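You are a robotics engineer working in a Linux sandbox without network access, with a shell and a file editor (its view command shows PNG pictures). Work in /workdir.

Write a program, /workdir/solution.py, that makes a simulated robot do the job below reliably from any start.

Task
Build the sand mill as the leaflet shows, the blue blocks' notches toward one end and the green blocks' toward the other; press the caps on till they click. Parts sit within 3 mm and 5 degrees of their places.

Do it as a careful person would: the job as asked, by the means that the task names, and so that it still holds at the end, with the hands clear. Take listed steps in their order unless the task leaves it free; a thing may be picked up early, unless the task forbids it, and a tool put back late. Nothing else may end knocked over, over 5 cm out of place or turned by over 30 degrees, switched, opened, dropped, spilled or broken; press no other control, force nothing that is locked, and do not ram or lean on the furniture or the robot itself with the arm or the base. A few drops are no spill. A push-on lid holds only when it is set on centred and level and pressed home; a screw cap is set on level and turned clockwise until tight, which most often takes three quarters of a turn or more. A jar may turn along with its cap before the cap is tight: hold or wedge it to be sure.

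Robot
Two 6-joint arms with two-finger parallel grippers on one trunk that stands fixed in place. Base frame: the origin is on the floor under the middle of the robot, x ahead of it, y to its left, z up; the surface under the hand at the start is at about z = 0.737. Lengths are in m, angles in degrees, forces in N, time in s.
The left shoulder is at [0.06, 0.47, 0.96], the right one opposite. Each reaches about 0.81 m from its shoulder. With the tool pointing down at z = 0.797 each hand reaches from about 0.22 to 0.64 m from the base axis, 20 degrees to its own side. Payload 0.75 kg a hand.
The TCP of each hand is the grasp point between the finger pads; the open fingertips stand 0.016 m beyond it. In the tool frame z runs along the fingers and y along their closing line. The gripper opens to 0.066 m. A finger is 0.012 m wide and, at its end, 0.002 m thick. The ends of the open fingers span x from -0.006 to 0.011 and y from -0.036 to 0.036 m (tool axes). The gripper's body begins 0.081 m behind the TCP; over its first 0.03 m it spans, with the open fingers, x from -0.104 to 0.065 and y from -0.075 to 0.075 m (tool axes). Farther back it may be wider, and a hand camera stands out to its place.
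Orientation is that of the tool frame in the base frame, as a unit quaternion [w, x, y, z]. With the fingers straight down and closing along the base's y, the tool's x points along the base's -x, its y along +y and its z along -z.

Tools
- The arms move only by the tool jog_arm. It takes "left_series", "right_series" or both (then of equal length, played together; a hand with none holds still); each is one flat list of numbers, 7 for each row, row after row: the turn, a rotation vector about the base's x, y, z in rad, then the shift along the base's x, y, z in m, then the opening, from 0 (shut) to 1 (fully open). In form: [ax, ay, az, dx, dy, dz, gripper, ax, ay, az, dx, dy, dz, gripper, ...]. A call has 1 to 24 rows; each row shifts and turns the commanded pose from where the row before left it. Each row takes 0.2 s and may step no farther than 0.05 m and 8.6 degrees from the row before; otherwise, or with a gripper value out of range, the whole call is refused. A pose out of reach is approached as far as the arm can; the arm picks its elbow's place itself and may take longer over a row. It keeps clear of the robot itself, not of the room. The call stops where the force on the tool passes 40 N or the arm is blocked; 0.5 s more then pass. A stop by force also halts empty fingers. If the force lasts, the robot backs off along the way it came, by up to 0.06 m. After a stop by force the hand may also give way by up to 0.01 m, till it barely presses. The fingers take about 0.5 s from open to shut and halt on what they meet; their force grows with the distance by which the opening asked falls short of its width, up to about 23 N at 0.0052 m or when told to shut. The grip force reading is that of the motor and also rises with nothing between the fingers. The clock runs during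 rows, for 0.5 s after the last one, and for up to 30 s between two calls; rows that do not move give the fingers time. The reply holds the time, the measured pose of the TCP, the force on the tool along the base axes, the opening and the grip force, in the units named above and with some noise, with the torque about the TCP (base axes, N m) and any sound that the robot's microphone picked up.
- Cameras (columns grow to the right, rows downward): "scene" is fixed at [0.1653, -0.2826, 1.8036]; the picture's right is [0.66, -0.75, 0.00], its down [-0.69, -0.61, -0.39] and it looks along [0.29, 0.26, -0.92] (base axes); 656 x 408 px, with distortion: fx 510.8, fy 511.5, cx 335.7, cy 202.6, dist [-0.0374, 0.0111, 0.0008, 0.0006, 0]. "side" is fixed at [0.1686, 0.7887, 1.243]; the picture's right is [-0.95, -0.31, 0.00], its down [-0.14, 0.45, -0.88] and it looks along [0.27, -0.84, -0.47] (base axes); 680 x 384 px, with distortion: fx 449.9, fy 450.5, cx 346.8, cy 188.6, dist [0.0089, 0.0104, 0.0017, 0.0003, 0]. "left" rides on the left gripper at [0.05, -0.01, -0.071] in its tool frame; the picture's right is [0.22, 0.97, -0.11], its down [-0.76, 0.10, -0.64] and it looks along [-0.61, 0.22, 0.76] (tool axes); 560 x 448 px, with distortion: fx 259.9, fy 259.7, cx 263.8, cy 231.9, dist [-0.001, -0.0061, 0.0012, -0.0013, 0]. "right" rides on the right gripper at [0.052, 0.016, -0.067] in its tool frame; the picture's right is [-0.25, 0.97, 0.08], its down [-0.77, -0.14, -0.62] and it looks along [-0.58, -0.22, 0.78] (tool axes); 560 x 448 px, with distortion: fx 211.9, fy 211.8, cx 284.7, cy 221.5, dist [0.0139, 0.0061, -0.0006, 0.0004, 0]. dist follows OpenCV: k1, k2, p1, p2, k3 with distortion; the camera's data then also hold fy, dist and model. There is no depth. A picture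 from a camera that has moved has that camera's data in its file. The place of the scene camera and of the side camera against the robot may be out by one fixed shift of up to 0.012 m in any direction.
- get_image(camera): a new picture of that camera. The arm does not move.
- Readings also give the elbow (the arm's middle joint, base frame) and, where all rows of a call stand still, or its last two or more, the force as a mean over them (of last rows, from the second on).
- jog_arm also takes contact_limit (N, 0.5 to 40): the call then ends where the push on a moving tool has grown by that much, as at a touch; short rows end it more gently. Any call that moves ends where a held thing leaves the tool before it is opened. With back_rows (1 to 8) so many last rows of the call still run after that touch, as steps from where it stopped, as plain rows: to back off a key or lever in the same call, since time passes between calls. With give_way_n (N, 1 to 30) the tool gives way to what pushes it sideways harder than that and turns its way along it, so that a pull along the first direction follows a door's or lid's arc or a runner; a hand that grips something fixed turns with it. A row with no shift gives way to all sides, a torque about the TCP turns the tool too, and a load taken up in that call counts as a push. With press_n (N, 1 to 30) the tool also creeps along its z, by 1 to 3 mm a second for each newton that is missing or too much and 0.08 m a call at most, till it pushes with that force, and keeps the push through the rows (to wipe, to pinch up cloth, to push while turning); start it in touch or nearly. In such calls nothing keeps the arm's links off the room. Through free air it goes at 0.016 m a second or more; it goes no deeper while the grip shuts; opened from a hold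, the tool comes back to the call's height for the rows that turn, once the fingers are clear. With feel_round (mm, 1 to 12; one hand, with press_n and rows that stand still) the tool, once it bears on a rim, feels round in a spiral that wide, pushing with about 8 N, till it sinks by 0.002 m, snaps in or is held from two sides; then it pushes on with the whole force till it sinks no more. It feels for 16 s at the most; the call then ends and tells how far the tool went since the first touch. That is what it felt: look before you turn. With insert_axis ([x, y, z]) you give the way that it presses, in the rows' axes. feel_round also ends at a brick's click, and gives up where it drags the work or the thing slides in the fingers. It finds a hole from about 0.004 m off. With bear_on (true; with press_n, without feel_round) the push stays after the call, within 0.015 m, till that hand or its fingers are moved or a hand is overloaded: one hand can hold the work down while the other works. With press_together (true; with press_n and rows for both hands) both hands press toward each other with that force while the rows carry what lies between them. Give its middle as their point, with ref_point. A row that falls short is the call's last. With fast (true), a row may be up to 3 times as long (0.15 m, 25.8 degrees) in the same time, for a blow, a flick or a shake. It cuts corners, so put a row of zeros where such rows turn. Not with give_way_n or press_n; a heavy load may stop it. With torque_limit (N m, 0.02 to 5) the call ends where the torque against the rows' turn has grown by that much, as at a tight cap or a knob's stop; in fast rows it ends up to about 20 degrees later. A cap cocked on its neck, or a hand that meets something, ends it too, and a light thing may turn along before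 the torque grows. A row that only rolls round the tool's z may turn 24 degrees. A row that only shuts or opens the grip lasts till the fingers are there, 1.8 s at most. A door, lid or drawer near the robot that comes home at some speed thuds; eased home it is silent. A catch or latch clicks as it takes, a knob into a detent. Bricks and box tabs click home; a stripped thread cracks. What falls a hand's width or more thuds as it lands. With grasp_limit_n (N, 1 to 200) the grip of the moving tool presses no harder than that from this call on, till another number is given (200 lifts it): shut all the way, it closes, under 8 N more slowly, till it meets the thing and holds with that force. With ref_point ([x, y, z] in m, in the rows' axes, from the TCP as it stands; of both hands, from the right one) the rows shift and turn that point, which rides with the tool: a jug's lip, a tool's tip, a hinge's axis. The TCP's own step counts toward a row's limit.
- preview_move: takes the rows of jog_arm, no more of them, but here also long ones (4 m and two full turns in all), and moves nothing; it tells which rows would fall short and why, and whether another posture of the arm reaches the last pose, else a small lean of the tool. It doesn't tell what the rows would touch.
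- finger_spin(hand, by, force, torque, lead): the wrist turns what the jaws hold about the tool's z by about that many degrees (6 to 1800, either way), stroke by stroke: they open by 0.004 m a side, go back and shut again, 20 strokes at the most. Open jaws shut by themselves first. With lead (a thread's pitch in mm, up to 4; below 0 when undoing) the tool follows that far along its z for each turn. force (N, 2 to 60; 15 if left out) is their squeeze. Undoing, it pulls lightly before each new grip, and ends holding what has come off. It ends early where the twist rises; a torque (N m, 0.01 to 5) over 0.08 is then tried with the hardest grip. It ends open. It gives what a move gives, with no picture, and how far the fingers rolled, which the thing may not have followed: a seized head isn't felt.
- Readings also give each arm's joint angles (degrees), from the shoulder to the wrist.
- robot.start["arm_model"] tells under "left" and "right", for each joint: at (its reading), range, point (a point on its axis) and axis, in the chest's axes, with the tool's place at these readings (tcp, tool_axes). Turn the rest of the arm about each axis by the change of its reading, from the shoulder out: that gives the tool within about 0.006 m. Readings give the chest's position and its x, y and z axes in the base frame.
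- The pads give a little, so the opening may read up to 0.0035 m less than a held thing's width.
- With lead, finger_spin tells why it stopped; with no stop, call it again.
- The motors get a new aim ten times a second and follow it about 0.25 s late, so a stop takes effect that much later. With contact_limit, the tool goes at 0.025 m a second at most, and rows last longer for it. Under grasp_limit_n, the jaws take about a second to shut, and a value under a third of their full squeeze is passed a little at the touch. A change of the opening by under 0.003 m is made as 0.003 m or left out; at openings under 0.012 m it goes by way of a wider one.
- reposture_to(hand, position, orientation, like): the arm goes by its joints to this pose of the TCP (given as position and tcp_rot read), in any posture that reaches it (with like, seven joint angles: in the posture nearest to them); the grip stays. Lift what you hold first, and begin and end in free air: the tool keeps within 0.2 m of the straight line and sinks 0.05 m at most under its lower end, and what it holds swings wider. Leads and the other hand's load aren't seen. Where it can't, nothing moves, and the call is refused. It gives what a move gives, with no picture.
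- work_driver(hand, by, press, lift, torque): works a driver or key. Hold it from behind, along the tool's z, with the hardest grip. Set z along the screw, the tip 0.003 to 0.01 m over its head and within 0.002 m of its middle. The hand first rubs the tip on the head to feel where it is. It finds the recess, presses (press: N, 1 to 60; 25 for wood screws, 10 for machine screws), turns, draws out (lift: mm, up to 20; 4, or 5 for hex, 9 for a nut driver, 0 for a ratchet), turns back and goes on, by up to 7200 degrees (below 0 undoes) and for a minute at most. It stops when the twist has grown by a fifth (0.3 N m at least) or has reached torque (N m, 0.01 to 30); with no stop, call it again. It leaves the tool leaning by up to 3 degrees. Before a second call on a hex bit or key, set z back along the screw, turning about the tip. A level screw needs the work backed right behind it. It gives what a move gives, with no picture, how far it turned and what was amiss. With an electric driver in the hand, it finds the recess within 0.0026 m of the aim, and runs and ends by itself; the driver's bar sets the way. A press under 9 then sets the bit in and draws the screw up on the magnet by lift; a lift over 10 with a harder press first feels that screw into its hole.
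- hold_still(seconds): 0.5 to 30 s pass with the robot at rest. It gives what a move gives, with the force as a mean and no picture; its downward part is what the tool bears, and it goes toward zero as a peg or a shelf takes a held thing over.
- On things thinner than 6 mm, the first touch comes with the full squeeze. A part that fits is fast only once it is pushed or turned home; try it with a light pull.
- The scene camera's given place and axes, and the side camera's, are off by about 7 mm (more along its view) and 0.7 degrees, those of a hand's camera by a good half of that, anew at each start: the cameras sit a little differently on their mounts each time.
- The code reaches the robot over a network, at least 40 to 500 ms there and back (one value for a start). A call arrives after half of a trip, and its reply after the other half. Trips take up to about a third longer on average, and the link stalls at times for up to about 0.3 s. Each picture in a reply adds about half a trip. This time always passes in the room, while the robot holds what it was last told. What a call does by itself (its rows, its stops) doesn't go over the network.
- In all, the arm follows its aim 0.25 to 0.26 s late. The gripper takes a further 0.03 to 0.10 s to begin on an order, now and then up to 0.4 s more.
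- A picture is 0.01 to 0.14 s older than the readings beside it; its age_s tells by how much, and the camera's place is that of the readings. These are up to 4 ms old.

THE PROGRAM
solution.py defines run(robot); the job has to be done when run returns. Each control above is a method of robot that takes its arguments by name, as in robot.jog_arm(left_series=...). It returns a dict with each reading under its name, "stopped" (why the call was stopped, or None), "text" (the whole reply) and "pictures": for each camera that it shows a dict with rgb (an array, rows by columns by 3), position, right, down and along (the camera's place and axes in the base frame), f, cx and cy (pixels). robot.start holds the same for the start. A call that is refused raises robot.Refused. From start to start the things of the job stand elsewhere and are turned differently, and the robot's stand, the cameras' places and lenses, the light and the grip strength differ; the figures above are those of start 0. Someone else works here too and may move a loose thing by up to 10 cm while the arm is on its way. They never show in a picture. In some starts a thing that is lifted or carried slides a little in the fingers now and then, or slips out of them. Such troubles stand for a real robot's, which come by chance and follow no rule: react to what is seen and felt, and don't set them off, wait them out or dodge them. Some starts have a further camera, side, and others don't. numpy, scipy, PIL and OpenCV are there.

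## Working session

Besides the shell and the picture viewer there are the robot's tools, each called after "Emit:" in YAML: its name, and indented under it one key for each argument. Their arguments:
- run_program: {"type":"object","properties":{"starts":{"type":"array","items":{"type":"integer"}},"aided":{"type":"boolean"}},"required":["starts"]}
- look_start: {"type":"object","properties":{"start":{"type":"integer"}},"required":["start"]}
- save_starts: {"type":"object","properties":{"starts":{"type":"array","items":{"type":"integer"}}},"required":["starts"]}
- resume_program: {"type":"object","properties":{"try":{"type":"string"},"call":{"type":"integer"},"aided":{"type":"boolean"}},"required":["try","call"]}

Start 0 reads:
clock: 0.0
left_position: [0.3798, 0.2304, 1.0325]
left_tcp_rot: [-0.009, 0.001, 1.0, 0.006]
left_force: [-0.8, 0.6, -0.4]
left_torque: [0.0, -0.05, -0.02]
left_grip_width: 0.0659
left_finger_force: 0.1
left_joint angles: [36.8, 8.7, 0.0, 84.2, 0.1, 88.3, 36.6]
left_elbow: [0.1441, 0.4071, 1.2472]
right_position: [0.3441, -0.0726, 1.02]
right_tcp_rot: [-0.007, -0.003, 1.0, -0.01]
right_force: [0.4, 0.7, 0.4]
right_torque: [0.02, 0.0, -0.01]
right_grip_width: 0.0659
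right_finger_force: 0.0
right_joint angles: [54.4, 28.2, 0.0, 57.3, 0.0, 96.0, 54.0]
right_elbow: [0.173, -0.3119, 1.1962]
chest position: [0.0, 0.0001, 0.9599]
chest axes: [[1.0, 0.0, 0.0], [0.0, 1.0, 0.0], [0.0, 0.0, 1.0]]
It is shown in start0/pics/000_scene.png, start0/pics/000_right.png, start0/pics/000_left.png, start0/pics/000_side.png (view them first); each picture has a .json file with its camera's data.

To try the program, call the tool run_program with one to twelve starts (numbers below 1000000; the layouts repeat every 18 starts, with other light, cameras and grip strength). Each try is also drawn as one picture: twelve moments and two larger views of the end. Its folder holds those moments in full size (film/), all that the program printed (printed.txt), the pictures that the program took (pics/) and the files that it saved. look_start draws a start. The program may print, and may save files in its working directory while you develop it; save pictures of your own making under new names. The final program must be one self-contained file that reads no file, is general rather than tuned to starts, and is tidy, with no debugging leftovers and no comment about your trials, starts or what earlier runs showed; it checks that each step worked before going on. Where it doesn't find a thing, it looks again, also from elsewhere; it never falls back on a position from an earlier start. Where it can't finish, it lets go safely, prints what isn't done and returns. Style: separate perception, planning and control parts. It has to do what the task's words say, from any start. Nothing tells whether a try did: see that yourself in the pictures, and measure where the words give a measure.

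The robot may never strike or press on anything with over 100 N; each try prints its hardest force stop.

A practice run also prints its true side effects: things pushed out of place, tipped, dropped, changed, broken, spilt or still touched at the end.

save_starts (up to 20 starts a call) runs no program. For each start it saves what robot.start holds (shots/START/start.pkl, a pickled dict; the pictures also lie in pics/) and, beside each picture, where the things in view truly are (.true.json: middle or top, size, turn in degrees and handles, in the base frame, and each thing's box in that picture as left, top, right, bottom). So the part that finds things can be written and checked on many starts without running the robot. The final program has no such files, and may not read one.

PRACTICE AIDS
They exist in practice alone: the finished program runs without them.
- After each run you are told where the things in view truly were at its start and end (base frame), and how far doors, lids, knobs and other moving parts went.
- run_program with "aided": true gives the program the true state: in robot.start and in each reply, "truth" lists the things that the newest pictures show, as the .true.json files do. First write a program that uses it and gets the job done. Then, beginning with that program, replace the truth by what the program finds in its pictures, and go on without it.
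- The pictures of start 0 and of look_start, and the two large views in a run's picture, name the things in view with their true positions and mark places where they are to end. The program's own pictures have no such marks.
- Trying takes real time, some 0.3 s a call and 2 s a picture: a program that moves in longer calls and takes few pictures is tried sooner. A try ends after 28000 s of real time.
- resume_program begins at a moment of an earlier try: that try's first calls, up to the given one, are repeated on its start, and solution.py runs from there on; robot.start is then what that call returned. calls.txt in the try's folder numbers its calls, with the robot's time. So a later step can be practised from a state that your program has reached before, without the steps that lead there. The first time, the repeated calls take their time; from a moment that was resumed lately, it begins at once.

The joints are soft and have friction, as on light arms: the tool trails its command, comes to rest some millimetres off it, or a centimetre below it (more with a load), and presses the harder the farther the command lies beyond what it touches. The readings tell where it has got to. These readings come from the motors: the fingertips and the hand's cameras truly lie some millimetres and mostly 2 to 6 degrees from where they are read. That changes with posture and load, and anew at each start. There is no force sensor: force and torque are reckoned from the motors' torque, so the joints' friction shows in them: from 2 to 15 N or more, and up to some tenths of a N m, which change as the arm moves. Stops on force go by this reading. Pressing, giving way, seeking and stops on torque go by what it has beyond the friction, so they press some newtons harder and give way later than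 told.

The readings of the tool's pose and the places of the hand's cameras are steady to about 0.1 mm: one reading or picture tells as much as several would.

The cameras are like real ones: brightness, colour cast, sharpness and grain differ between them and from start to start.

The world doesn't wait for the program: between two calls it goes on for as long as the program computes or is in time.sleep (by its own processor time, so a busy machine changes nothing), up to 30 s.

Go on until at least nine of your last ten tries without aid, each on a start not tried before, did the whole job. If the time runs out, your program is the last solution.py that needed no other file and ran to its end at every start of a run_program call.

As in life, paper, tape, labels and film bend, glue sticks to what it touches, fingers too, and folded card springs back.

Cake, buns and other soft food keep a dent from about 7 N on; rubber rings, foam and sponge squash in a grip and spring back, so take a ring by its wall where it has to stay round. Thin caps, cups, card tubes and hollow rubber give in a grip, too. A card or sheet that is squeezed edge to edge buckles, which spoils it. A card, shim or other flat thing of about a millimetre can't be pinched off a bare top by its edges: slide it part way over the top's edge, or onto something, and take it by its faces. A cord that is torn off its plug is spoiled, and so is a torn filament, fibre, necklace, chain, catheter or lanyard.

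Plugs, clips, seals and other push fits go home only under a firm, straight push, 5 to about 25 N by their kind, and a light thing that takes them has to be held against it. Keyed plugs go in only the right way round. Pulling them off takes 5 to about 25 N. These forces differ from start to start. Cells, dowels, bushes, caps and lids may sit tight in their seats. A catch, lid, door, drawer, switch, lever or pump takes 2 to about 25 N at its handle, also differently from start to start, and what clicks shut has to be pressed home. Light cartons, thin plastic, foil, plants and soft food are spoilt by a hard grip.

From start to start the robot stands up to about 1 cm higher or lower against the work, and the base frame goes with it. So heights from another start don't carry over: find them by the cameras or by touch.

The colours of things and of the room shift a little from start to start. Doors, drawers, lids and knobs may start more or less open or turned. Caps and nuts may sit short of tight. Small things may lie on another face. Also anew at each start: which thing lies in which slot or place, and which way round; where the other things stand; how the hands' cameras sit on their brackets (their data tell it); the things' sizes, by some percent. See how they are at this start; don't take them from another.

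```bash
cd /workdir; ls -laR . | head -60; cat start0/pics/*.json; nproc; python3 -c "import cv2, scipy, numpy; print(cv2.__version__, scipy.__version__, numpy.__version__)"
```

```text
.:
total 16
drwxr-xr-x  4 agent agent 4096 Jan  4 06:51 .
drwxr-xr-x 22 root  root  4096 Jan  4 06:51 ..
drwxr-xr-x  2 agent agent 4096 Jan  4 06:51 pics
drwxr-xr-x  3 agent agent 4096 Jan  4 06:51 start0

./pics:
total 8
drwxr-xr-x 2 agent agent 4096 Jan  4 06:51 .
drwxr-xr-x 4 agent agent 4096 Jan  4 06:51 ..

./start0:
total 12
drwxr-xr-x 3 agent agent 4096 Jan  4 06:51 .
drwxr-xr-x 4 agent agent 4096 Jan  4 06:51 ..
drwxr-xr-x 2 agent agent 4096 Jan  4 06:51 pics

./start0/pics:
total 1516
drwxr-xr-x 2 agent agent   4096 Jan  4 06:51 .
drwxr-xr-x 3 agent agent   4096 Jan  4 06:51 ..
-rw-r--r-- 1 agent agent    275 Jan  1  1970 000_left.json
-rw-r--r-- 1 agent agent 335588 Jan  1  1970 000_left.png
-rw-r--r-- 1 agent agent    279 Jan  1  1970 000_right.json
-rw-r--r-- 1 agent agent 378659 Jan  1  1970 000_right.png
-rw-r--r-- 1 agent agent    276 Jan  1  1970 000_scene.json
-rw-r--r-- 1 agent agent 442869 Jan  1  1970 000_scene.png
-rw-r--r-- 1 agent agent    274 Jan  1  1970 000_side.json
-rw-r--r-- 1 agent agent 361741 Jan  1  1970 000_side.png
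{"position": [0.3319, 0.219, 1.1054], "right": [-0.2143, 0.9689, 0.1233], "down": [0.772, 0.0907, 0.6291], "along": [0.5984, 0.2299, -0.7675], "f": 259.9, "cx": 263.8, "cy": 231.9, "fy": 259.7, "dist": [-0.001, -0.0061, 0.0012, -0.0013, 0], "model": "radial", "age_s": 0.118}{"position": [0.2934, -0.0565, 1.0877], "right": [0.2401, 0.9651, -0.1046], "down": [0.7831, -0.1289, 0.6084], "along": [0.5737, -0.2281, -0.7867], "f": 211.9, "cx": 284.7, "cy": 221.5, "fy": 211.8, "dist": [0.0139, 0.0061, -0.0006, 0.0004, 0], "model": "radial", "age_s": 0.114}{"position": [0.1653, -0.2826, 1.8036], "right": [0.6615, -0.7499, 0.0], "down": [-0.6903, -0.6089, -0.3907], "along": [0.293, 0.2584, -0.9205], "f": 510.8, "cx": 335.7, "cy": 202.6, "fy": 511.5, "dist": [-0.0374, 0.0111, 0.0008, 0.0006, 0], "model": "radial", "age_s": 0.127}{"position": [0.1686, 0.7887, 1.243], "right": [-0.952, -0.3061, 0.0], "down": [-0.1449, 0.4507, -0.8808], "along": [0.2696, -0.8385, -0.4734], "f": 449.9, "cx": 346.8, "cy": 188.6, "fy": 450.5, "dist": [0.0089, 0.0104, 0.0017, 0.0003, 0], "model": "radial", "age_s": 0.123}2
4.12.0 1.16.1 2.3.5
```

View /workdir/start0/pics/000_scene.png

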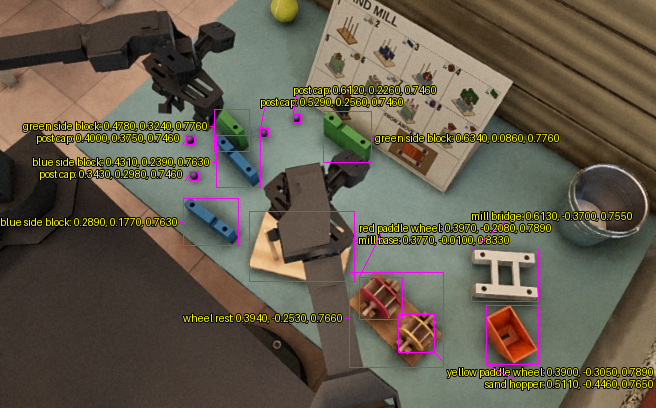

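View /workdir/start0/pics/000_right.png

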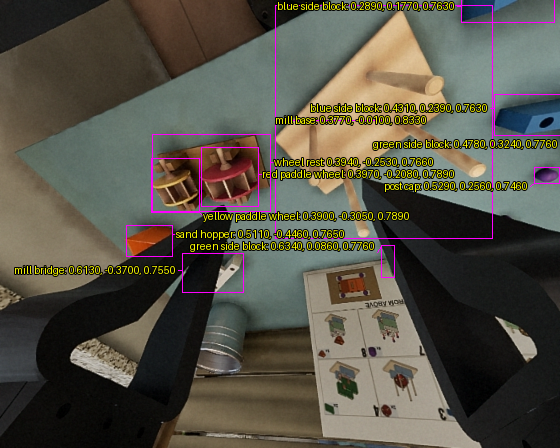

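View /workdir/start0/pics/000_left.png

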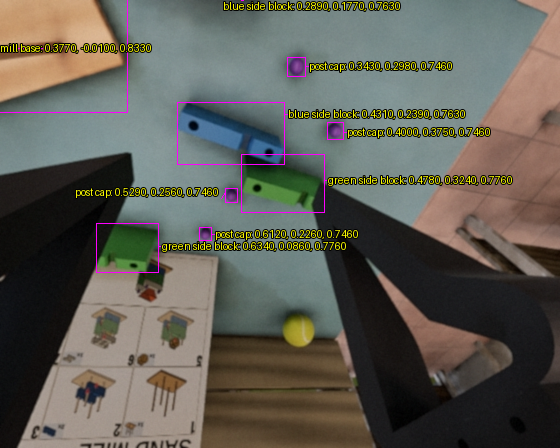

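View /workdir/start0/pics/000_side.png

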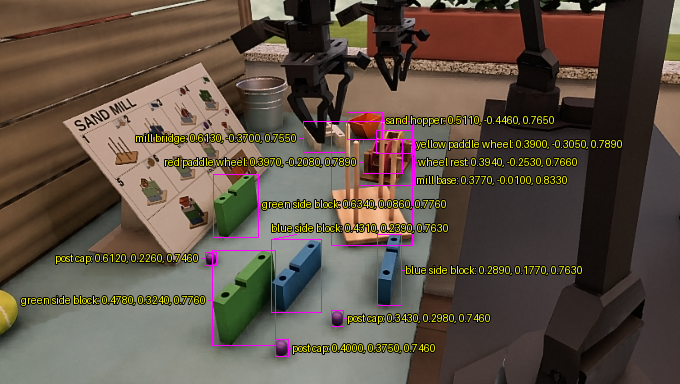

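Emit:
save_starts:
  starts: [0,1,2,3,4,5,6,7,8,9,10,11,12,13,14,15,16,17]

```text
shots/0: start.pkl, pics/000_scene.true.json, pics/000_right.true.json, pics/000_left.true.json, pics/000_side.true.json
shots/1: start.pkl, pics/000_scene.true.json, pics/000_right.true.json, pics/000_left.true.json, pics/000_side.true.json
shots/2: start.pkl, pics/000_scene.true.json, pics/000_right.true.json, pics/000_left.true.json, pics/000_side.true.json
shots/3: start.pkl, pics/000_scene.true.json, pics/000_right.true.json, pics/000_left.true.json, pics/000_side.true.json
shots/4: start.pkl, pics/000_scene.true.json, pics/000_right.true.json, pics/000_left.true.json, pics/000_side.true.json
shots/5: start.pkl, pics/000_scene.true.json, pics/000_right.true.json, pics/000_left.true.json, pics/000_side.true.json
shots/6: start.pkl, pics/000_scene.true.json, pics/000_right.true.json, pics/000_left.true.json, pics/000_side.true.json
shots/7: start.pkl, pics/000_scene.true.json, pics/000_right.true.json, pics/000_left.true.json, pics/000_side.true.json
shots/8: start.pkl, pics/000_scene.true.json, pics/000_right.true.json, pics/000_left.true.json, pics/000_side.true.json
shots/9: start.pkl, pics/000_scene.true.json, pics/000_right.true.json, pics/000_left.true.json, pics/000_side.true.json
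shots/10: start.pkl, pics/000_scene.true.json, pics/000_right.true.json, pics/000_left.true.json, pics/000_side.true.json
shots/11: start.pkl, pics/000_scene.true.json, pics/000_right.true.json, pics/000_left.true.json, pics/000_side.true.json
shots/12: start.pkl, pics/000_scene.true.json, pics/000_right.true.json, pics/000_left.true.json, pics/000_side.true.json
shots/13: start.pkl, pics/000_scene.true.json, pics/000_right.true.json, pics/000_left.true.json, pics/000_side.true.json
shots/14: start.pkl, pics/000_scene.true.json, pics/000_right.true.json, pics/000_left.true.json, pics/000_side.true.json
shots/15: start.pkl, pics/000_scene.true.json, pics/000_right.true.json, pics/000_left.true.json, pics/000_side.true.json
shots/16: start.pkl, pics/000_scene.true.json, pics/000_right.true.json, pics/000_left.true.json, pics/000_side.true.json
shots/17: start.pkl, pics/000_scene.true.json, pics/000_right.true.json, pics/000_left.true.json, pics/000_side.true.json
```

```bash
cd /workdir; ls -R shots/0; cat shots/0/pics/000_scene.true.json; echo; python3 -c "
import pickle
d=pickle.load(open('shots/0/start.pkl','rb'))
for k,v in d.items():
    if k=='pictures':
        for c,p in v.items(): print(c,{a:(b if a!='rgb' else b.shape) for a,b in p.items()})
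    else: print(k,repr(v))
"
```

```text
shots/0:
pics
start.pkl

shots/0/pics:
000_left.json
000_left.png
000_left.true.json
000_right.json
000_right.png
000_right.true.json
000_scene.json
000_scene.png
000_scene.true.json
000_side.json
000_side.png
000_side.true.json
{"time_s": 0.0, "things": [{"name": "mill base", "centre": [0.377, -0.01, 0.833], "size": [0.202, 0.132, 0.194], "yaw": -62.0, "tilt": 0, "foot_top_z": [0.737, 0.93], "box": [249, 211, 354, 281]}, {"name": "blue side block", "centre": [0.289, 0.177, 0.763], "size": [0.127, 0.02, 0.053], "yaw": -85.0, "tilt": 0, "foot_top_z": [0.737, 0.789], "box": [183, 198, 238, 245]}, {"name": "blue side block", "centre": [0.431, 0.239, 0.763], "size": [0.127, 0.02, 0.053], "yaw": 83.0, "tilt": 0, "foot_top_z": [0.737, 0.789], "box": [216, 135, 260, 187]}, {"name": "green side block", "centre": [0.478, 0.324, 0.776], "size": [0.127, 0.02, 0.079], "yaw": -95.0, "tilt": 0, "foot_top_z": [0.737, 0.816], "box": [214, 109, 249, 151]}, {"name": "green side block", "centre": [0.634, 0.086, 0.776], "size": [0.127, 0.02, 0.079], "yaw": -90.0, "tilt": 0, "foot_top_z": [0.737, 0.816], "box": [323, 111, 371, 162]}, {"name": "red paddle wheel", "centre": [0.397, -0.208, 0.789], "size": [0.081, 0.097, 0.081], "yaw": 86.0, "tilt": 11, "foot_top_z": [0.741, 0.837], "box": [359, 277, 402, 319]}, {"name": "yellow paddle wheel", "centre": [0.39, -0.305, 0.789], "size": [0.061, 0.097, 0.061], "yaw": 86.0, "tilt": 11, "foot_top_z": [0.753, 0.825], "box": [398, 314, 434, 352]}, {"name": "mill bridge", "centre": [0.613, -0.37, 0.755], "size": [0.127, 0.093, 0.036], "yaw": -53.0, "tilt": 0, "foot_top_z": [0.737, 0.773], "box": [471, 249, 538, 301]}, {"name": "sand hopper", "centre": [0.511, -0.446, 0.765], "size": [0.097, 0.056, 0.057], "yaw":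 68.0, "tilt": 0, "foot_top_z": [0.737, 0.793], "box": [486, 305, 538, 364]}, {"name": "post cap", "centre": [0.529, 0.256, 0.746], "size": [0.018, 0.018, 0.019], "yaw": 139.0, "tilt": 0, "foot_top_z": [0.737, 0.755], "box": [260, 128, 268, 137]}, {"name": "post cap", "centre": [0.4, 0.375, 0.746], "size": [0.018, 0.018, 0.019], "yaw": -60.0, "tilt": 0, "foot_top_z": [0.737, 0.755], "box": [186, 135, 194, 144]}, {"name": "post cap", "centre": [0.612, 0.226, 0.746], "size": [0.018, 0.018, 0.019], "yaw": 66.0, "tilt": 0, "foot_top_z": [0.737, 0.755], "box": [293, 114, 300, 122]}, {"name": "post cap", "centre": [0.343, 0.298, 0.746], "size": [0.018, 0.018, 0.019], "yaw": -147.0, "tilt": 0, "foot_top_z": [0.737, 0.755], "box": [189, 171, 198, 180]}, {"name": "wheel rest", "centre": [0.394, -0.253, 0.766], "size": [0.182, 0.093, 0.059], "yaw": -94.0, "tilt": 0, "foot_top_z": [0.737, 0.795], "box": [349, 272, 443, 367]}]}
stopped None
text 'clock: 0.0\nleft_position: [0.3798, 0.2304, 1.0325]\nleft_tcp_rot: [-0.009, 0.001, 1.0, 0.006]\nleft_force: [-0.8, 0.6, -0.4]\nleft_torque: [0.0, -0.05, -0.02]\nleft_grip_width: 0.0659\nleft_finger_force: 0.1\nleft_joint angles: [36.8, 8.7, 0.0, 84.2, 0.1, 88.3, 36.6]\nleft_elbow: [0.1441, 0.4071, 1.2472]\nright_position: [0.3441, -0.0726, 1.02]\nright_tcp_rot: [-0.007, -0.003, 1.0, -0.01]\nright_force: [0.4, 0.7, 0.4]\nright_torque: [0.02, 0.0, -0.01]\nright_grip_width: 0.0659\nright_finger_force: 0.0\nright_joint angles: [54.4, 28.2, 0.0, 57.3, 0.0, 96.0, 54.0]\nright_elbow: [0.173, -0.3119, 1.1962]\nchest position: [0.0, 0.0001, 0.9599]\nchest axes: [[1.0, 0.0, 0.0], [0.0, 1.0, 0.0], [0.0, 0.0, 1.0]]'
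clock 0.0
left_position [0.3798, 0.2304, 1.0325]
left_tcp_rot [-0.009, 0.001, 1.0, 0.006]
left_force [-0.8, 0.6, -0.4]
left_torque [0.0, -0.05, -0.02]
left_grip_width 0.0659
left_finger_force 0.1
left_joint angles [36.8, 8.7, 0.0, 84.2, 0.1, 88.3, 36.6]
left_elbow [0.1441, 0.4071, 1.2472]
right_position [0.3441, -0.0726, 1.02]
right_tcp_rot [-0.007, -0.003, 1.0, -0.01]
right_force [0.4, 0.7, 0.4]
right_torque [0.02, 0.0, -0.01]
right_grip_width 0.0659
right_finger_force 0.0
right_joint angles [54.4, 28.2, 0.0, 57.3, 0.0, 96.0, 54.0]
right_elbow [0.173, -0.3119, 1.1962]
chest position [0.0, 0.0001, 0.9599]
chest axes [[1.0, 0.0, 0.0], [0.0, 1.0, 0.0], [0.0, 0.0, 1.0]]
scene {'position': array([ 0.1653, -0.2826,  1.8036]), 'right': array([ 0.6615, -0.7499,  0.    ]), 'down': array([-0.6903, -0.6089, -0.3907]), 'along': array([ 0.293 ,  0.2584, -0.9205]), 'f': 510.8, 'cx': 335.7, 'cy': 202.6, 'fy': 511.5, 'dist': array([-0.0374,  0.0111,  0.0008,  0.0006,  0.    ]), 'model': 'radial', 'age_s': 0.127, 'rgb': (408, 656, 3)}
right {'position': array([ 0.2934, -0.0565,  1.0877]), 'right': array([ 0.2401,  0.9651, -0.1046]), 'down': array([ 0.7831, -0.1289,  0.6084]), 'along': array([ 0.5737, -0.2281, -0.7867]), 'f': 211.9, 'cx': 284.7, 'cy': 221.5, 'fy': 211.8, 'dist': array([ 0.0139,  0.0061, -0.0006,  0.0004,  0.    ]), 'model': 'radial', 'age_s': 0.114, 'rgb': (448, 560, 3)}
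left {'position': array([0.3319, 0.219 , 1.1054]), 'right': array([-0.2143,  0.9689,  0.1233]), 'down': array([0.772 , 0.0907, 0.6291]), 'along': array([ 0.5984,  0.2299, -0.7675]), 'f': 259.9, 'cx': 263.8, 'cy': 231.9, 'fy': 259.7, 'dist': array([-0.001 , -0.0061,  0.0012, -0.0013,  0.    ]), 'model': 'radial', 'age_s': 0.118, 'rgb': (448, 560, 3)}
side {'position': array([0.1686, 0.7887, 1.243 ]), 'right': array([-0.952 , -0.3061,  0.    ]), 'down': array([-0.1449,  0.4507, -0.8808]), 'along': array([ 0.2696, -0.8385, -0.4734]), 'f': 449.9, 'cx': 346.8, 'cy': 188.6, 'fy': 450.5, 'dist': array([0.0089, 0.0104, 0.0017, 0.0003, 0.    ]), 'model': 'radial', 'age_s': 0.123, 'rgb': (384, 680, 3)}
arm_model {'left': {'at': [36.79, 8.74, 0.0, 84.2, 0.11, 88.31, 36.63], 'range': [[-175.0, 175.0], [-104.0, 70.0], [0.0, 0.0], [2.0, 178.0], [-175.0, 175.0], [-105.0, 126.0], [-175.0, 175.0]], 'point': [[0.06, 0.47, -0.048], [0.06, 0.47, 0.0], [0.06, 0.47, 0.0], [0.1436, 0.4075, 0.2875], [0.3036, 0.2878, 0.2772], [0.3836, 0.228, 0.2721], [0.3816, 0.2292, 0.1674]], 'axis': [[0.0, 0.0, -1.0], [0.5989, 0.8008, 0.0], [0.0, 0.0, 0.0], [0.5989, 0.8008, 0.0], [-0.7998, 0.5981, 0.0512], [0.5988, 0.8009, -0.0019], [0.0185, -0.0114, 0.9998]], 'slides': [False, False, False, False, False, False, False], 'tcp': [0.3799, 0.2303, 0.0724], 'tool_axes': [[-0.9998, 0.0019, 0.0177], [0.0021, 0.9999, 0.0114], [-0.0177, 0.0114, -0.9998]]}, 'right': {'at': [54.42, 28.22, 0.0, 57.27, 0.04, 95.95, 54.04], 'range': [[-175.0, 175.0], [-104.0, 70.0], [0.0, 0.0], [2.0, 178.0], [-175.0, 175.0], [-105.0, 126.0], [-175.0, 175.0]], 'point': [[0.06, -0.47, -0.0481], [0.06, -0.47, 0.0], [0.06, -0.47, 0.0], [0.1731, -0.3119, 0.2362], [0.2891, -0.1498, 0.2519], [0.3471, -0.0687, 0.2597], [0.3455, -0.0708, 0.155]], 'axis':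 [[0.0, 0.0, 1.0], [-0.8133, 0.5818, 0.0], [0.0, 0.0, 0.0], [-0.8133, 0.5818, 0.0], [0.58, 0.8108, 0.0785], [-0.8133, 0.5818, 0.0008], [-0.0153, -0.0201, -0.9997]], 'slides': [False, False, False, False, False, False, False], 'tcp': [0.3441, -0.0727, 0.06], 'tool_axes': [[-0.9999, -0.0058, 0.0147], [-0.0061, 0.9998, -0.02], [-0.0145, -0.0201, -0.9997]]}}
```

```bash
cd /workdir; mkdir -p dev out; cat > dev/mont.py <<'E'
import cv2, numpy as np, sys
def mont(files, cols, out, scale=1.0):
    ims=[cv2.imread(f) if isinstance(f,str) else f for f in files]
    ims=[cv2.resize(i,None,fx=scale,fy=scale,interpolation=cv2.INTER_CUBIC if scale>1 else cv2.INTER_AREA) for i in ims]
    h=max(i.shape[0] for i in ims); w=max(i.shape[1] for i in ims)
    rows=(len(ims)+cols-1)//cols
    M=np.zeros((rows*h,cols*w,3),np.uint8)
    for k,i in enumerate(ims):
        M[k//cols*h:k//cols*h+i.shape[0],k%cols*w:k%cols*w+i.shape[1]]=i
    cv2.imwrite(out,M)
if __name__=='__main__':
    mont(sys.argv[4:],int(sys.argv[2]),sys.argv[1],float(sys.argv[3]))
E
python3 dev/mont.py out/a.png 3 1 shots/{0,1,2,3,4,5,6,7,8}/pics/000_scene.png
python3 dev/mont.py out/b.png 3 1 shots/{9,10,11,12,13,14,15,16,17}/pics/000_scene.png
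python3 dev/mont.py out/c.png 3 1 shots/{0,1,2,3,4,5,6,7,8}/pics/000_side.png
python3 - <<'E'
import json,pickle
for s in range(18):
    th={}
    for c in ['scene','side','left','right']:
        for t in json.load(open(f'shots/{s}/pics/000_{c}.true.json'))['things']:
            th[(t['name'],tuple(t['centre']))]=t
    d=pickle.load(open(f'shots/{s}/start.pkl','rb'))
    print('---',s,d['left_position'],d['right_position'],d['pictures']['scene']['position'],d['pictures']['side']['position'],d['chest position'])
    for k in sorted(th):
        t=th[k]; print('  ',t['name'],t['centre'],t['size'],t['yaw'],t['tilt'],t['foot_top_z']) if s<4 or t['name'] in('mill base',) else None
E
```

```text
--- 0 [0.3798, 0.2304, 1.0325] [0.3441, -0.0726, 1.02] [ 0.1653 -0.2826  1.8036] [0.1686 0.7887 1.243 ] [0.0, 0.0001, 0.9599]
   blue side block [0.289, 0.177, 0.763] [0.127, 0.02, 0.053] -85.0 0 [0.737, 0.789]
   blue side block [0.431, 0.239, 0.763] [0.127, 0.02, 0.053] 83.0 0 [0.737, 0.789]
   green side block [0.478, 0.324, 0.776] [0.127, 0.02, 0.079] -95.0 0 [0.737, 0.816]
   green side block [0.634, 0.086, 0.776] [0.127, 0.02, 0.079] -90.0 0 [0.737, 0.816]
   mill base [0.377, -0.01, 0.833] [0.202, 0.132, 0.194] -62.0 0 [0.737, 0.93]
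   mill bridge [0.613, -0.37, 0.755] [0.127, 0.093, 0.036] -53.0 0 [0.737, 0.773]
   post cap [0.343, 0.298, 0.746] [0.018, 0.018, 0.019] -147.0 0 [0.737, 0.755]
   post cap [0.4, 0.375, 0.746] [0.018, 0.018, 0.019] -60.0 0 [0.737, 0.755]
   post cap [0.529, 0.256, 0.746] [0.018, 0.018, 0.019] 139.0 0 [0.737, 0.755]
   post cap [0.612, 0.226, 0.746] [0.018, 0.018, 0.019] 66.0 0 [0.737, 0.755]
   red paddle wheel [0.397, -0.208, 0.789] [0.081, 0.097, 0.081] 86.0 11 [0.741, 0.837]
   sand hopper [0.511, -0.446, 0.765] [0.097, 0.056, 0.057] 68.0 0 [0.737, 0.793]
   wheel rest [0.394, -0.253, 0.766] [0.182, 0.093, 0.059] -94.0 0 [0.737, 0.795]
   yellow paddle wheel [0.39, -0.305, 0.789] [0.061, 0.097, 0.061] 86.0 11 [0.753, 0.825]
--- 1 [0.3807, 0.1715, 0.9688] [0.3157, -0.1588, 1.0594] [0.8586 0.5399 1.418 ] [0.0925 1.1328 1.2835] [-0.0001, -0.0001, 0.96]
   blue side block [0.27, 0.145, 0.77] [0.116, 0.018, 0.048] -77.0 0 [0.746, 0.794]
   blue side block [0.463, 0.111, 0.77] [0.116, 0.018, 0.048] -127.0 0 [0.746, 0.794]
   green side block [0.343, 0.162, 0.782] [0.116, 0.018, 0.072] 119.0 0 [0.746, 0.818]
   green side block [0.597, 0.239, 0.782] [0.116, 0.018, 0.072] 166.0 0 [0.746, 0.818]
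   mill base [0.486, -0.051, 0.835] [0.185, 0.12, 0.177] -20.0 0 [0.746, 0.923]
   mill bridge [0.456, -0.336, 0.763] [0.116, 0.085, 0.033] 135.0 0 [0.746, 0.779]
   post cap [0.285, 0.002, 0.755] [0.017, 0.017, 0.017] 178.0 0 [0.746, 0.763]
   post cap [0.313, 0.288, 0.755] [0.017, 0.017, 0.017] 69.0 0 [0.746, 0.763]
   post cap [0.398, 0.389, 0.755] [0.017, 0.017, 0.017] 0.0 0 [0.746, 0.763]
   post cap [0.568, 0.139, 0.755] [0.017, 0.017, 0.017] -127.0 0 [0.746, 0.763]
   red paddle wheel [0.289, -0.307, 0.794] [0.074, 0.089, 0.074] 88.0 11 [0.751, 0.838]
   sand hopper [0.386, -0.466, 0.772] [0.089, 0.051, 0.052] 102.0 0 [0.746, 0.798]
   wheel rest [0.287, -0.349, 0.773] [0.166, 0.085, 0.054] -92.0 0 [0.746, 0.8]
   yellow paddle wheel [0.286, -0.395, 0.794] [0.055, 0.089, 0.055] 88.0 11 [0.762, 0.827]
--- 2 [0.2684, 0.11, 1.0782] [0.3662, -0.1999, 1.0273] [ 0.1943 -0.0091  1.8806] [0.2118 0.8436 1.0822] [-0.0001, -0.0001, 0.9601]
   blue side block [0.254, 0.027, 0.772] [0.118, 0.019, 0.049] -88.0 0 [0.748, 0.797]
   blue side block [0.467, 0.001, 0.772] [0.118, 0.019, 0.049] 173.0 0 [0.748, 0.797]
   green side block [0.428, 0.146, 0.785] [0.118, 0.019, 0.073] 3.0 0 [0.748, 0.821]
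   green side block [0.548, 0.114, 0.785] [0.118, 0.019, 0.073] -144.0 0 [0.748, 0.821]
   mill base [0.504, -0.17, 0.838] [0.188, 0.122, 0.18] -11.0 0 [0.748, 0.928]
   mill bridge [0.519, -0.359, 0.765] [0.118, 0.087, 0.034] -136.0 0 [0.748, 0.782]
   post cap [0.261, 0.131, 0.757] [0.017, 0.017, 0.017] -125.0 0 [0.748, 0.765]
   post cap [0.306, 0.289, 0.757] [0.017, 0.017, 0.017] 5.0 0 [0.748, 0.765]
   post cap [0.443, 0.221, 0.757] [0.017, 0.017, 0.017] 24.0 0 [0.748, 0.765]
   post cap [0.462, 0.362, 0.757] [0.017, 0.017, 0.017] -2.0 0 [0.748, 0.765]
   red paddle wheel [0.329, -0.296, 0.797] [0.075, 0.09, 0.075] 90.0 11 [0.753, 0.841]
   sand hopper [0.562, -0.5, 0.774] [0.09, 0.052, 0.053] 132.0 0 [0.748, 0.801]
   wheel rest [0.329, -0.338, 0.775] [0.169, 0.087, 0.055] -90.0 0 [0.748, 0.802]
   yellow paddle wheel [0.329, -0.386, 0.797] [0.056, 0.09, 0.056] 90.0 11 [0.764, 0.83]
--- 3 [0.4434, 0.3396, 1.0367] [0.2784, -0.0719, 1.0609] [0.9245 0.5437 1.5784] [-0.0647  0.84    1.2685] [-0.0, 0.0003, 0.9602]
   blue side block [0.309, 0.228, 0.77] [0.127, 0.02, 0.053] -57.0 0 [0.743, 0.796]
   blue side block [0.393, 0.169, 0.77] [0.127, 0.02, 0.053] 86.0 0 [0.743, 0.796]
   green side block [0.437, 0.218, 0.783] [0.127, 0.02, 0.079] -86.0 0 [0.743, 0.822]
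   green side block [0.53, 0.075, 0.783] [0.127, 0.02, 0.079] -86.0 0 [0.743, 0.822]
   mill base [0.394, -0.065, 0.84] [0.203, 0.132, 0.194] 97.0 0 [0.743, 0.937]
   mill bridge [0.559, -0.313, 0.761] [0.127, 0.093, 0.036] 9.0 0 [0.743, 0.78]
   post cap [0.318, 0.096, 0.753] [0.018, 0.018, 0.019] -173.0 0 [0.743, 0.762]
   post cap [0.34, 0.495, 0.753] [0.018, 0.018, 0.019] 133.0 0 [0.743, 0.762]
   post cap [0.495, 0.286, 0.753] [0.018, 0.018, 0.019] 97.0 0 [0.743, 0.762]
   post cap [0.556, 0.155, 0.753] [0.018, 0.018, 0.019] 151.0 0 [0.743, 0.762]
   red paddle wheel [0.335, -0.259, 0.796] [0.081, 0.097, 0.081] 95.0 11 [0.748, 0.843]
   sand hopper [0.563, -0.52, 0.772] [0.097, 0.056, 0.057] 113.0 0 [0.743, 0.8]
   tennis ball [0.784, 0.441, 0.778] [0.07, 0.07, 0.07] -59.0 0 [0.743, 0.813]
   wheel rest [0.339, -0.305, 0.773] [0.182, 0.093, 0.059] -85.0 0 [0.743, 0.802]
   yellow paddle wheel [0.344, -0.356, 0.796] [0.061, 0.097, 0.061] 95.0 11 [0.76, 0.831]
--- 4 [0.3503, 0.2287, 1.0636] [0.2797, -0.0715, 1.0609] [0.0067 0.7198 1.8743] [0.0718 0.7486 1.2596] [0.0, -0.0001, 0.9602]
   mill base [0.508, -0.058, 0.834] [0.186, 0.121, 0.178] -52.0 0 [0.745, 0.923]
--- 5 [0.2823, 0.065, 1.0845] [0.345, -0.2357, 1.0185] [0.3324 0.7002 1.4285] [0.9039 0.6409 1.2047] [0.0, -0.0001, 0.9602]
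   mill base [0.409, -0.168, 0.835] [0.202, 0.132, 0.194] -110.0 0 [0.738, 0.932]
--- 6 [0.3734, 0.1866, 0.9887] [0.2638, -0.1175, 1.0796] [ 0.5191 -0.0159  1.8582] [0.1023 0.8255 1.1278] [0.0002, -0.0, 0.96]
   mill base [0.507, -0.17, 0.836] [0.207, 0.135, 0.198] -5.0 0 [0.737, 0.935]
--- 7 [0.3231, 0.1452, 1.0549] [0.3396, -0.0938, 1.0342] [0.0553 0.7658 1.2344] [ 0.7227 -0.8754  1.172 ] [0.0, 0.0001, 0.9601]
   mill base [0.426, -0.114, 0.828] [0.192, 0.125, 0.184] -86.0 0 [0.736, 0.92]
--- 8 [0.3778, 0.1777, 1.0031] [0.3426, -0.0794, 1.0314] [0.0574 0.8588 1.7789] [0.3924 0.8697 1.1156] [0.0001, -0.0002, 0.96]
   mill base [0.448, -0.061, 0.839] [0.197, 0.128, 0.188] 5.0 0 [0.745, 0.933]
--- 9 [0.3523, 0.0019, 0.9714] [0.442, -0.3068, 1.0057] [ 0.6523 -0.0686  1.8856] [0.1322 0.7972 1.1088] [-0.0001, -0.0001, 0.96]
   mill base [0.293, -0.219, 0.85] [0.212, 0.138, 0.203] 170.0 0 [0.748, 0.951]
--- 10 [0.3126, 0.1666, 1.0738] [0.3942, -0.4711, 1.0336] [-0.2738  0.3875  1.442 ] [0.6572 1.0528 1.3395] [-0.0, 0.0001, 0.9599]
   mill base [0.467, -0.049, 0.84] [0.196, 0.128, 0.188] -153.0 0 [0.746, 0.934]
--- 11 [0.3473, 0.0612, 0.964] [0.2596, -0.1285, 1.0723] [0.8135 1.0337 1.3772] [-0.2975 -0.841   1.3122] [0.0001, -0.0001, 0.9601]
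   mill base [0.402, -0.169, 0.839] [0.207, 0.135, 0.198] 175.0 0 [0.74, 0.938]
--- 12 [0.3751, 0.3075, 1.0806] [0.3452, -0.0678, 0.969] [ 0.0937 -0.2716  1.8274] [0.2078 0.8768 1.224 ] [0.0001, 0.0, 0.9599]
   mill base [0.457, 0.005, 0.847] [0.213, 0.138, 0.203] -84.0 0 [0.745, 0.948]
--- 13 [0.3589, 0.2139, 0.9968] [0.3361, -0.1074, 1.0234] [ 0.164  -0.1502  1.8616] [0.7649 1.1447 1.1859] [-0.0001, -0.0, 0.96]
   mill base [0.473, -0.068, 0.825] [0.197, 0.128, 0.188] -157.0 0 [0.731, 0.919]
--- 14 [0.3677, 0.1978, 1.0285] [0.3333, -0.1147, 1.0245] [ 0.4167 -0.1134  1.9293] [-0.2535  0.4581  1.4075] [0.0001, -0.0001, 0.9602]
   mill base [0.391, -0.145, 0.836] [0.209, 0.136, 0.2] -69.0 0 [0.736, 0.936]
--- 15 [0.3254, 0.1397, 1.0255] [0.2667, -0.1113, 1.0732] [ 0.7773 -0.3762  1.6795] [0.2871 0.7275 1.2479] [-0.0001, 0.0, 0.9601]
   mill base [0.362, -0.082, 0.83] [0.185, 0.12, 0.177] -97.0 0 [0.742, 0.919]
--- 16 [0.3193, 0.152, 1.0355] [0.2659, -0.1146, 1.0779] [ 1.0132 -0.1199  1.6888] [0.0859 0.8215 1.2645] [0.0001, -0.0, 0.9598]
   mill base [0.4, -0.128, 0.826] [0.188, 0.122, 0.18] -84.0 0 [0.736, 0.917]
--- 17 [0.2811, 0.0694, 1.0853] [0.3522, -0.2241, 1.0067] [0.5601 0.5669 1.4987] [-0.2478  0.4724  1.2937] [-0.0001, 0.0001, 0.96]
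   mill base [0.498, -0.141, 0.828] [0.187, 0.121, 0.179] 39.0 0 [0.738, 0.917]
```

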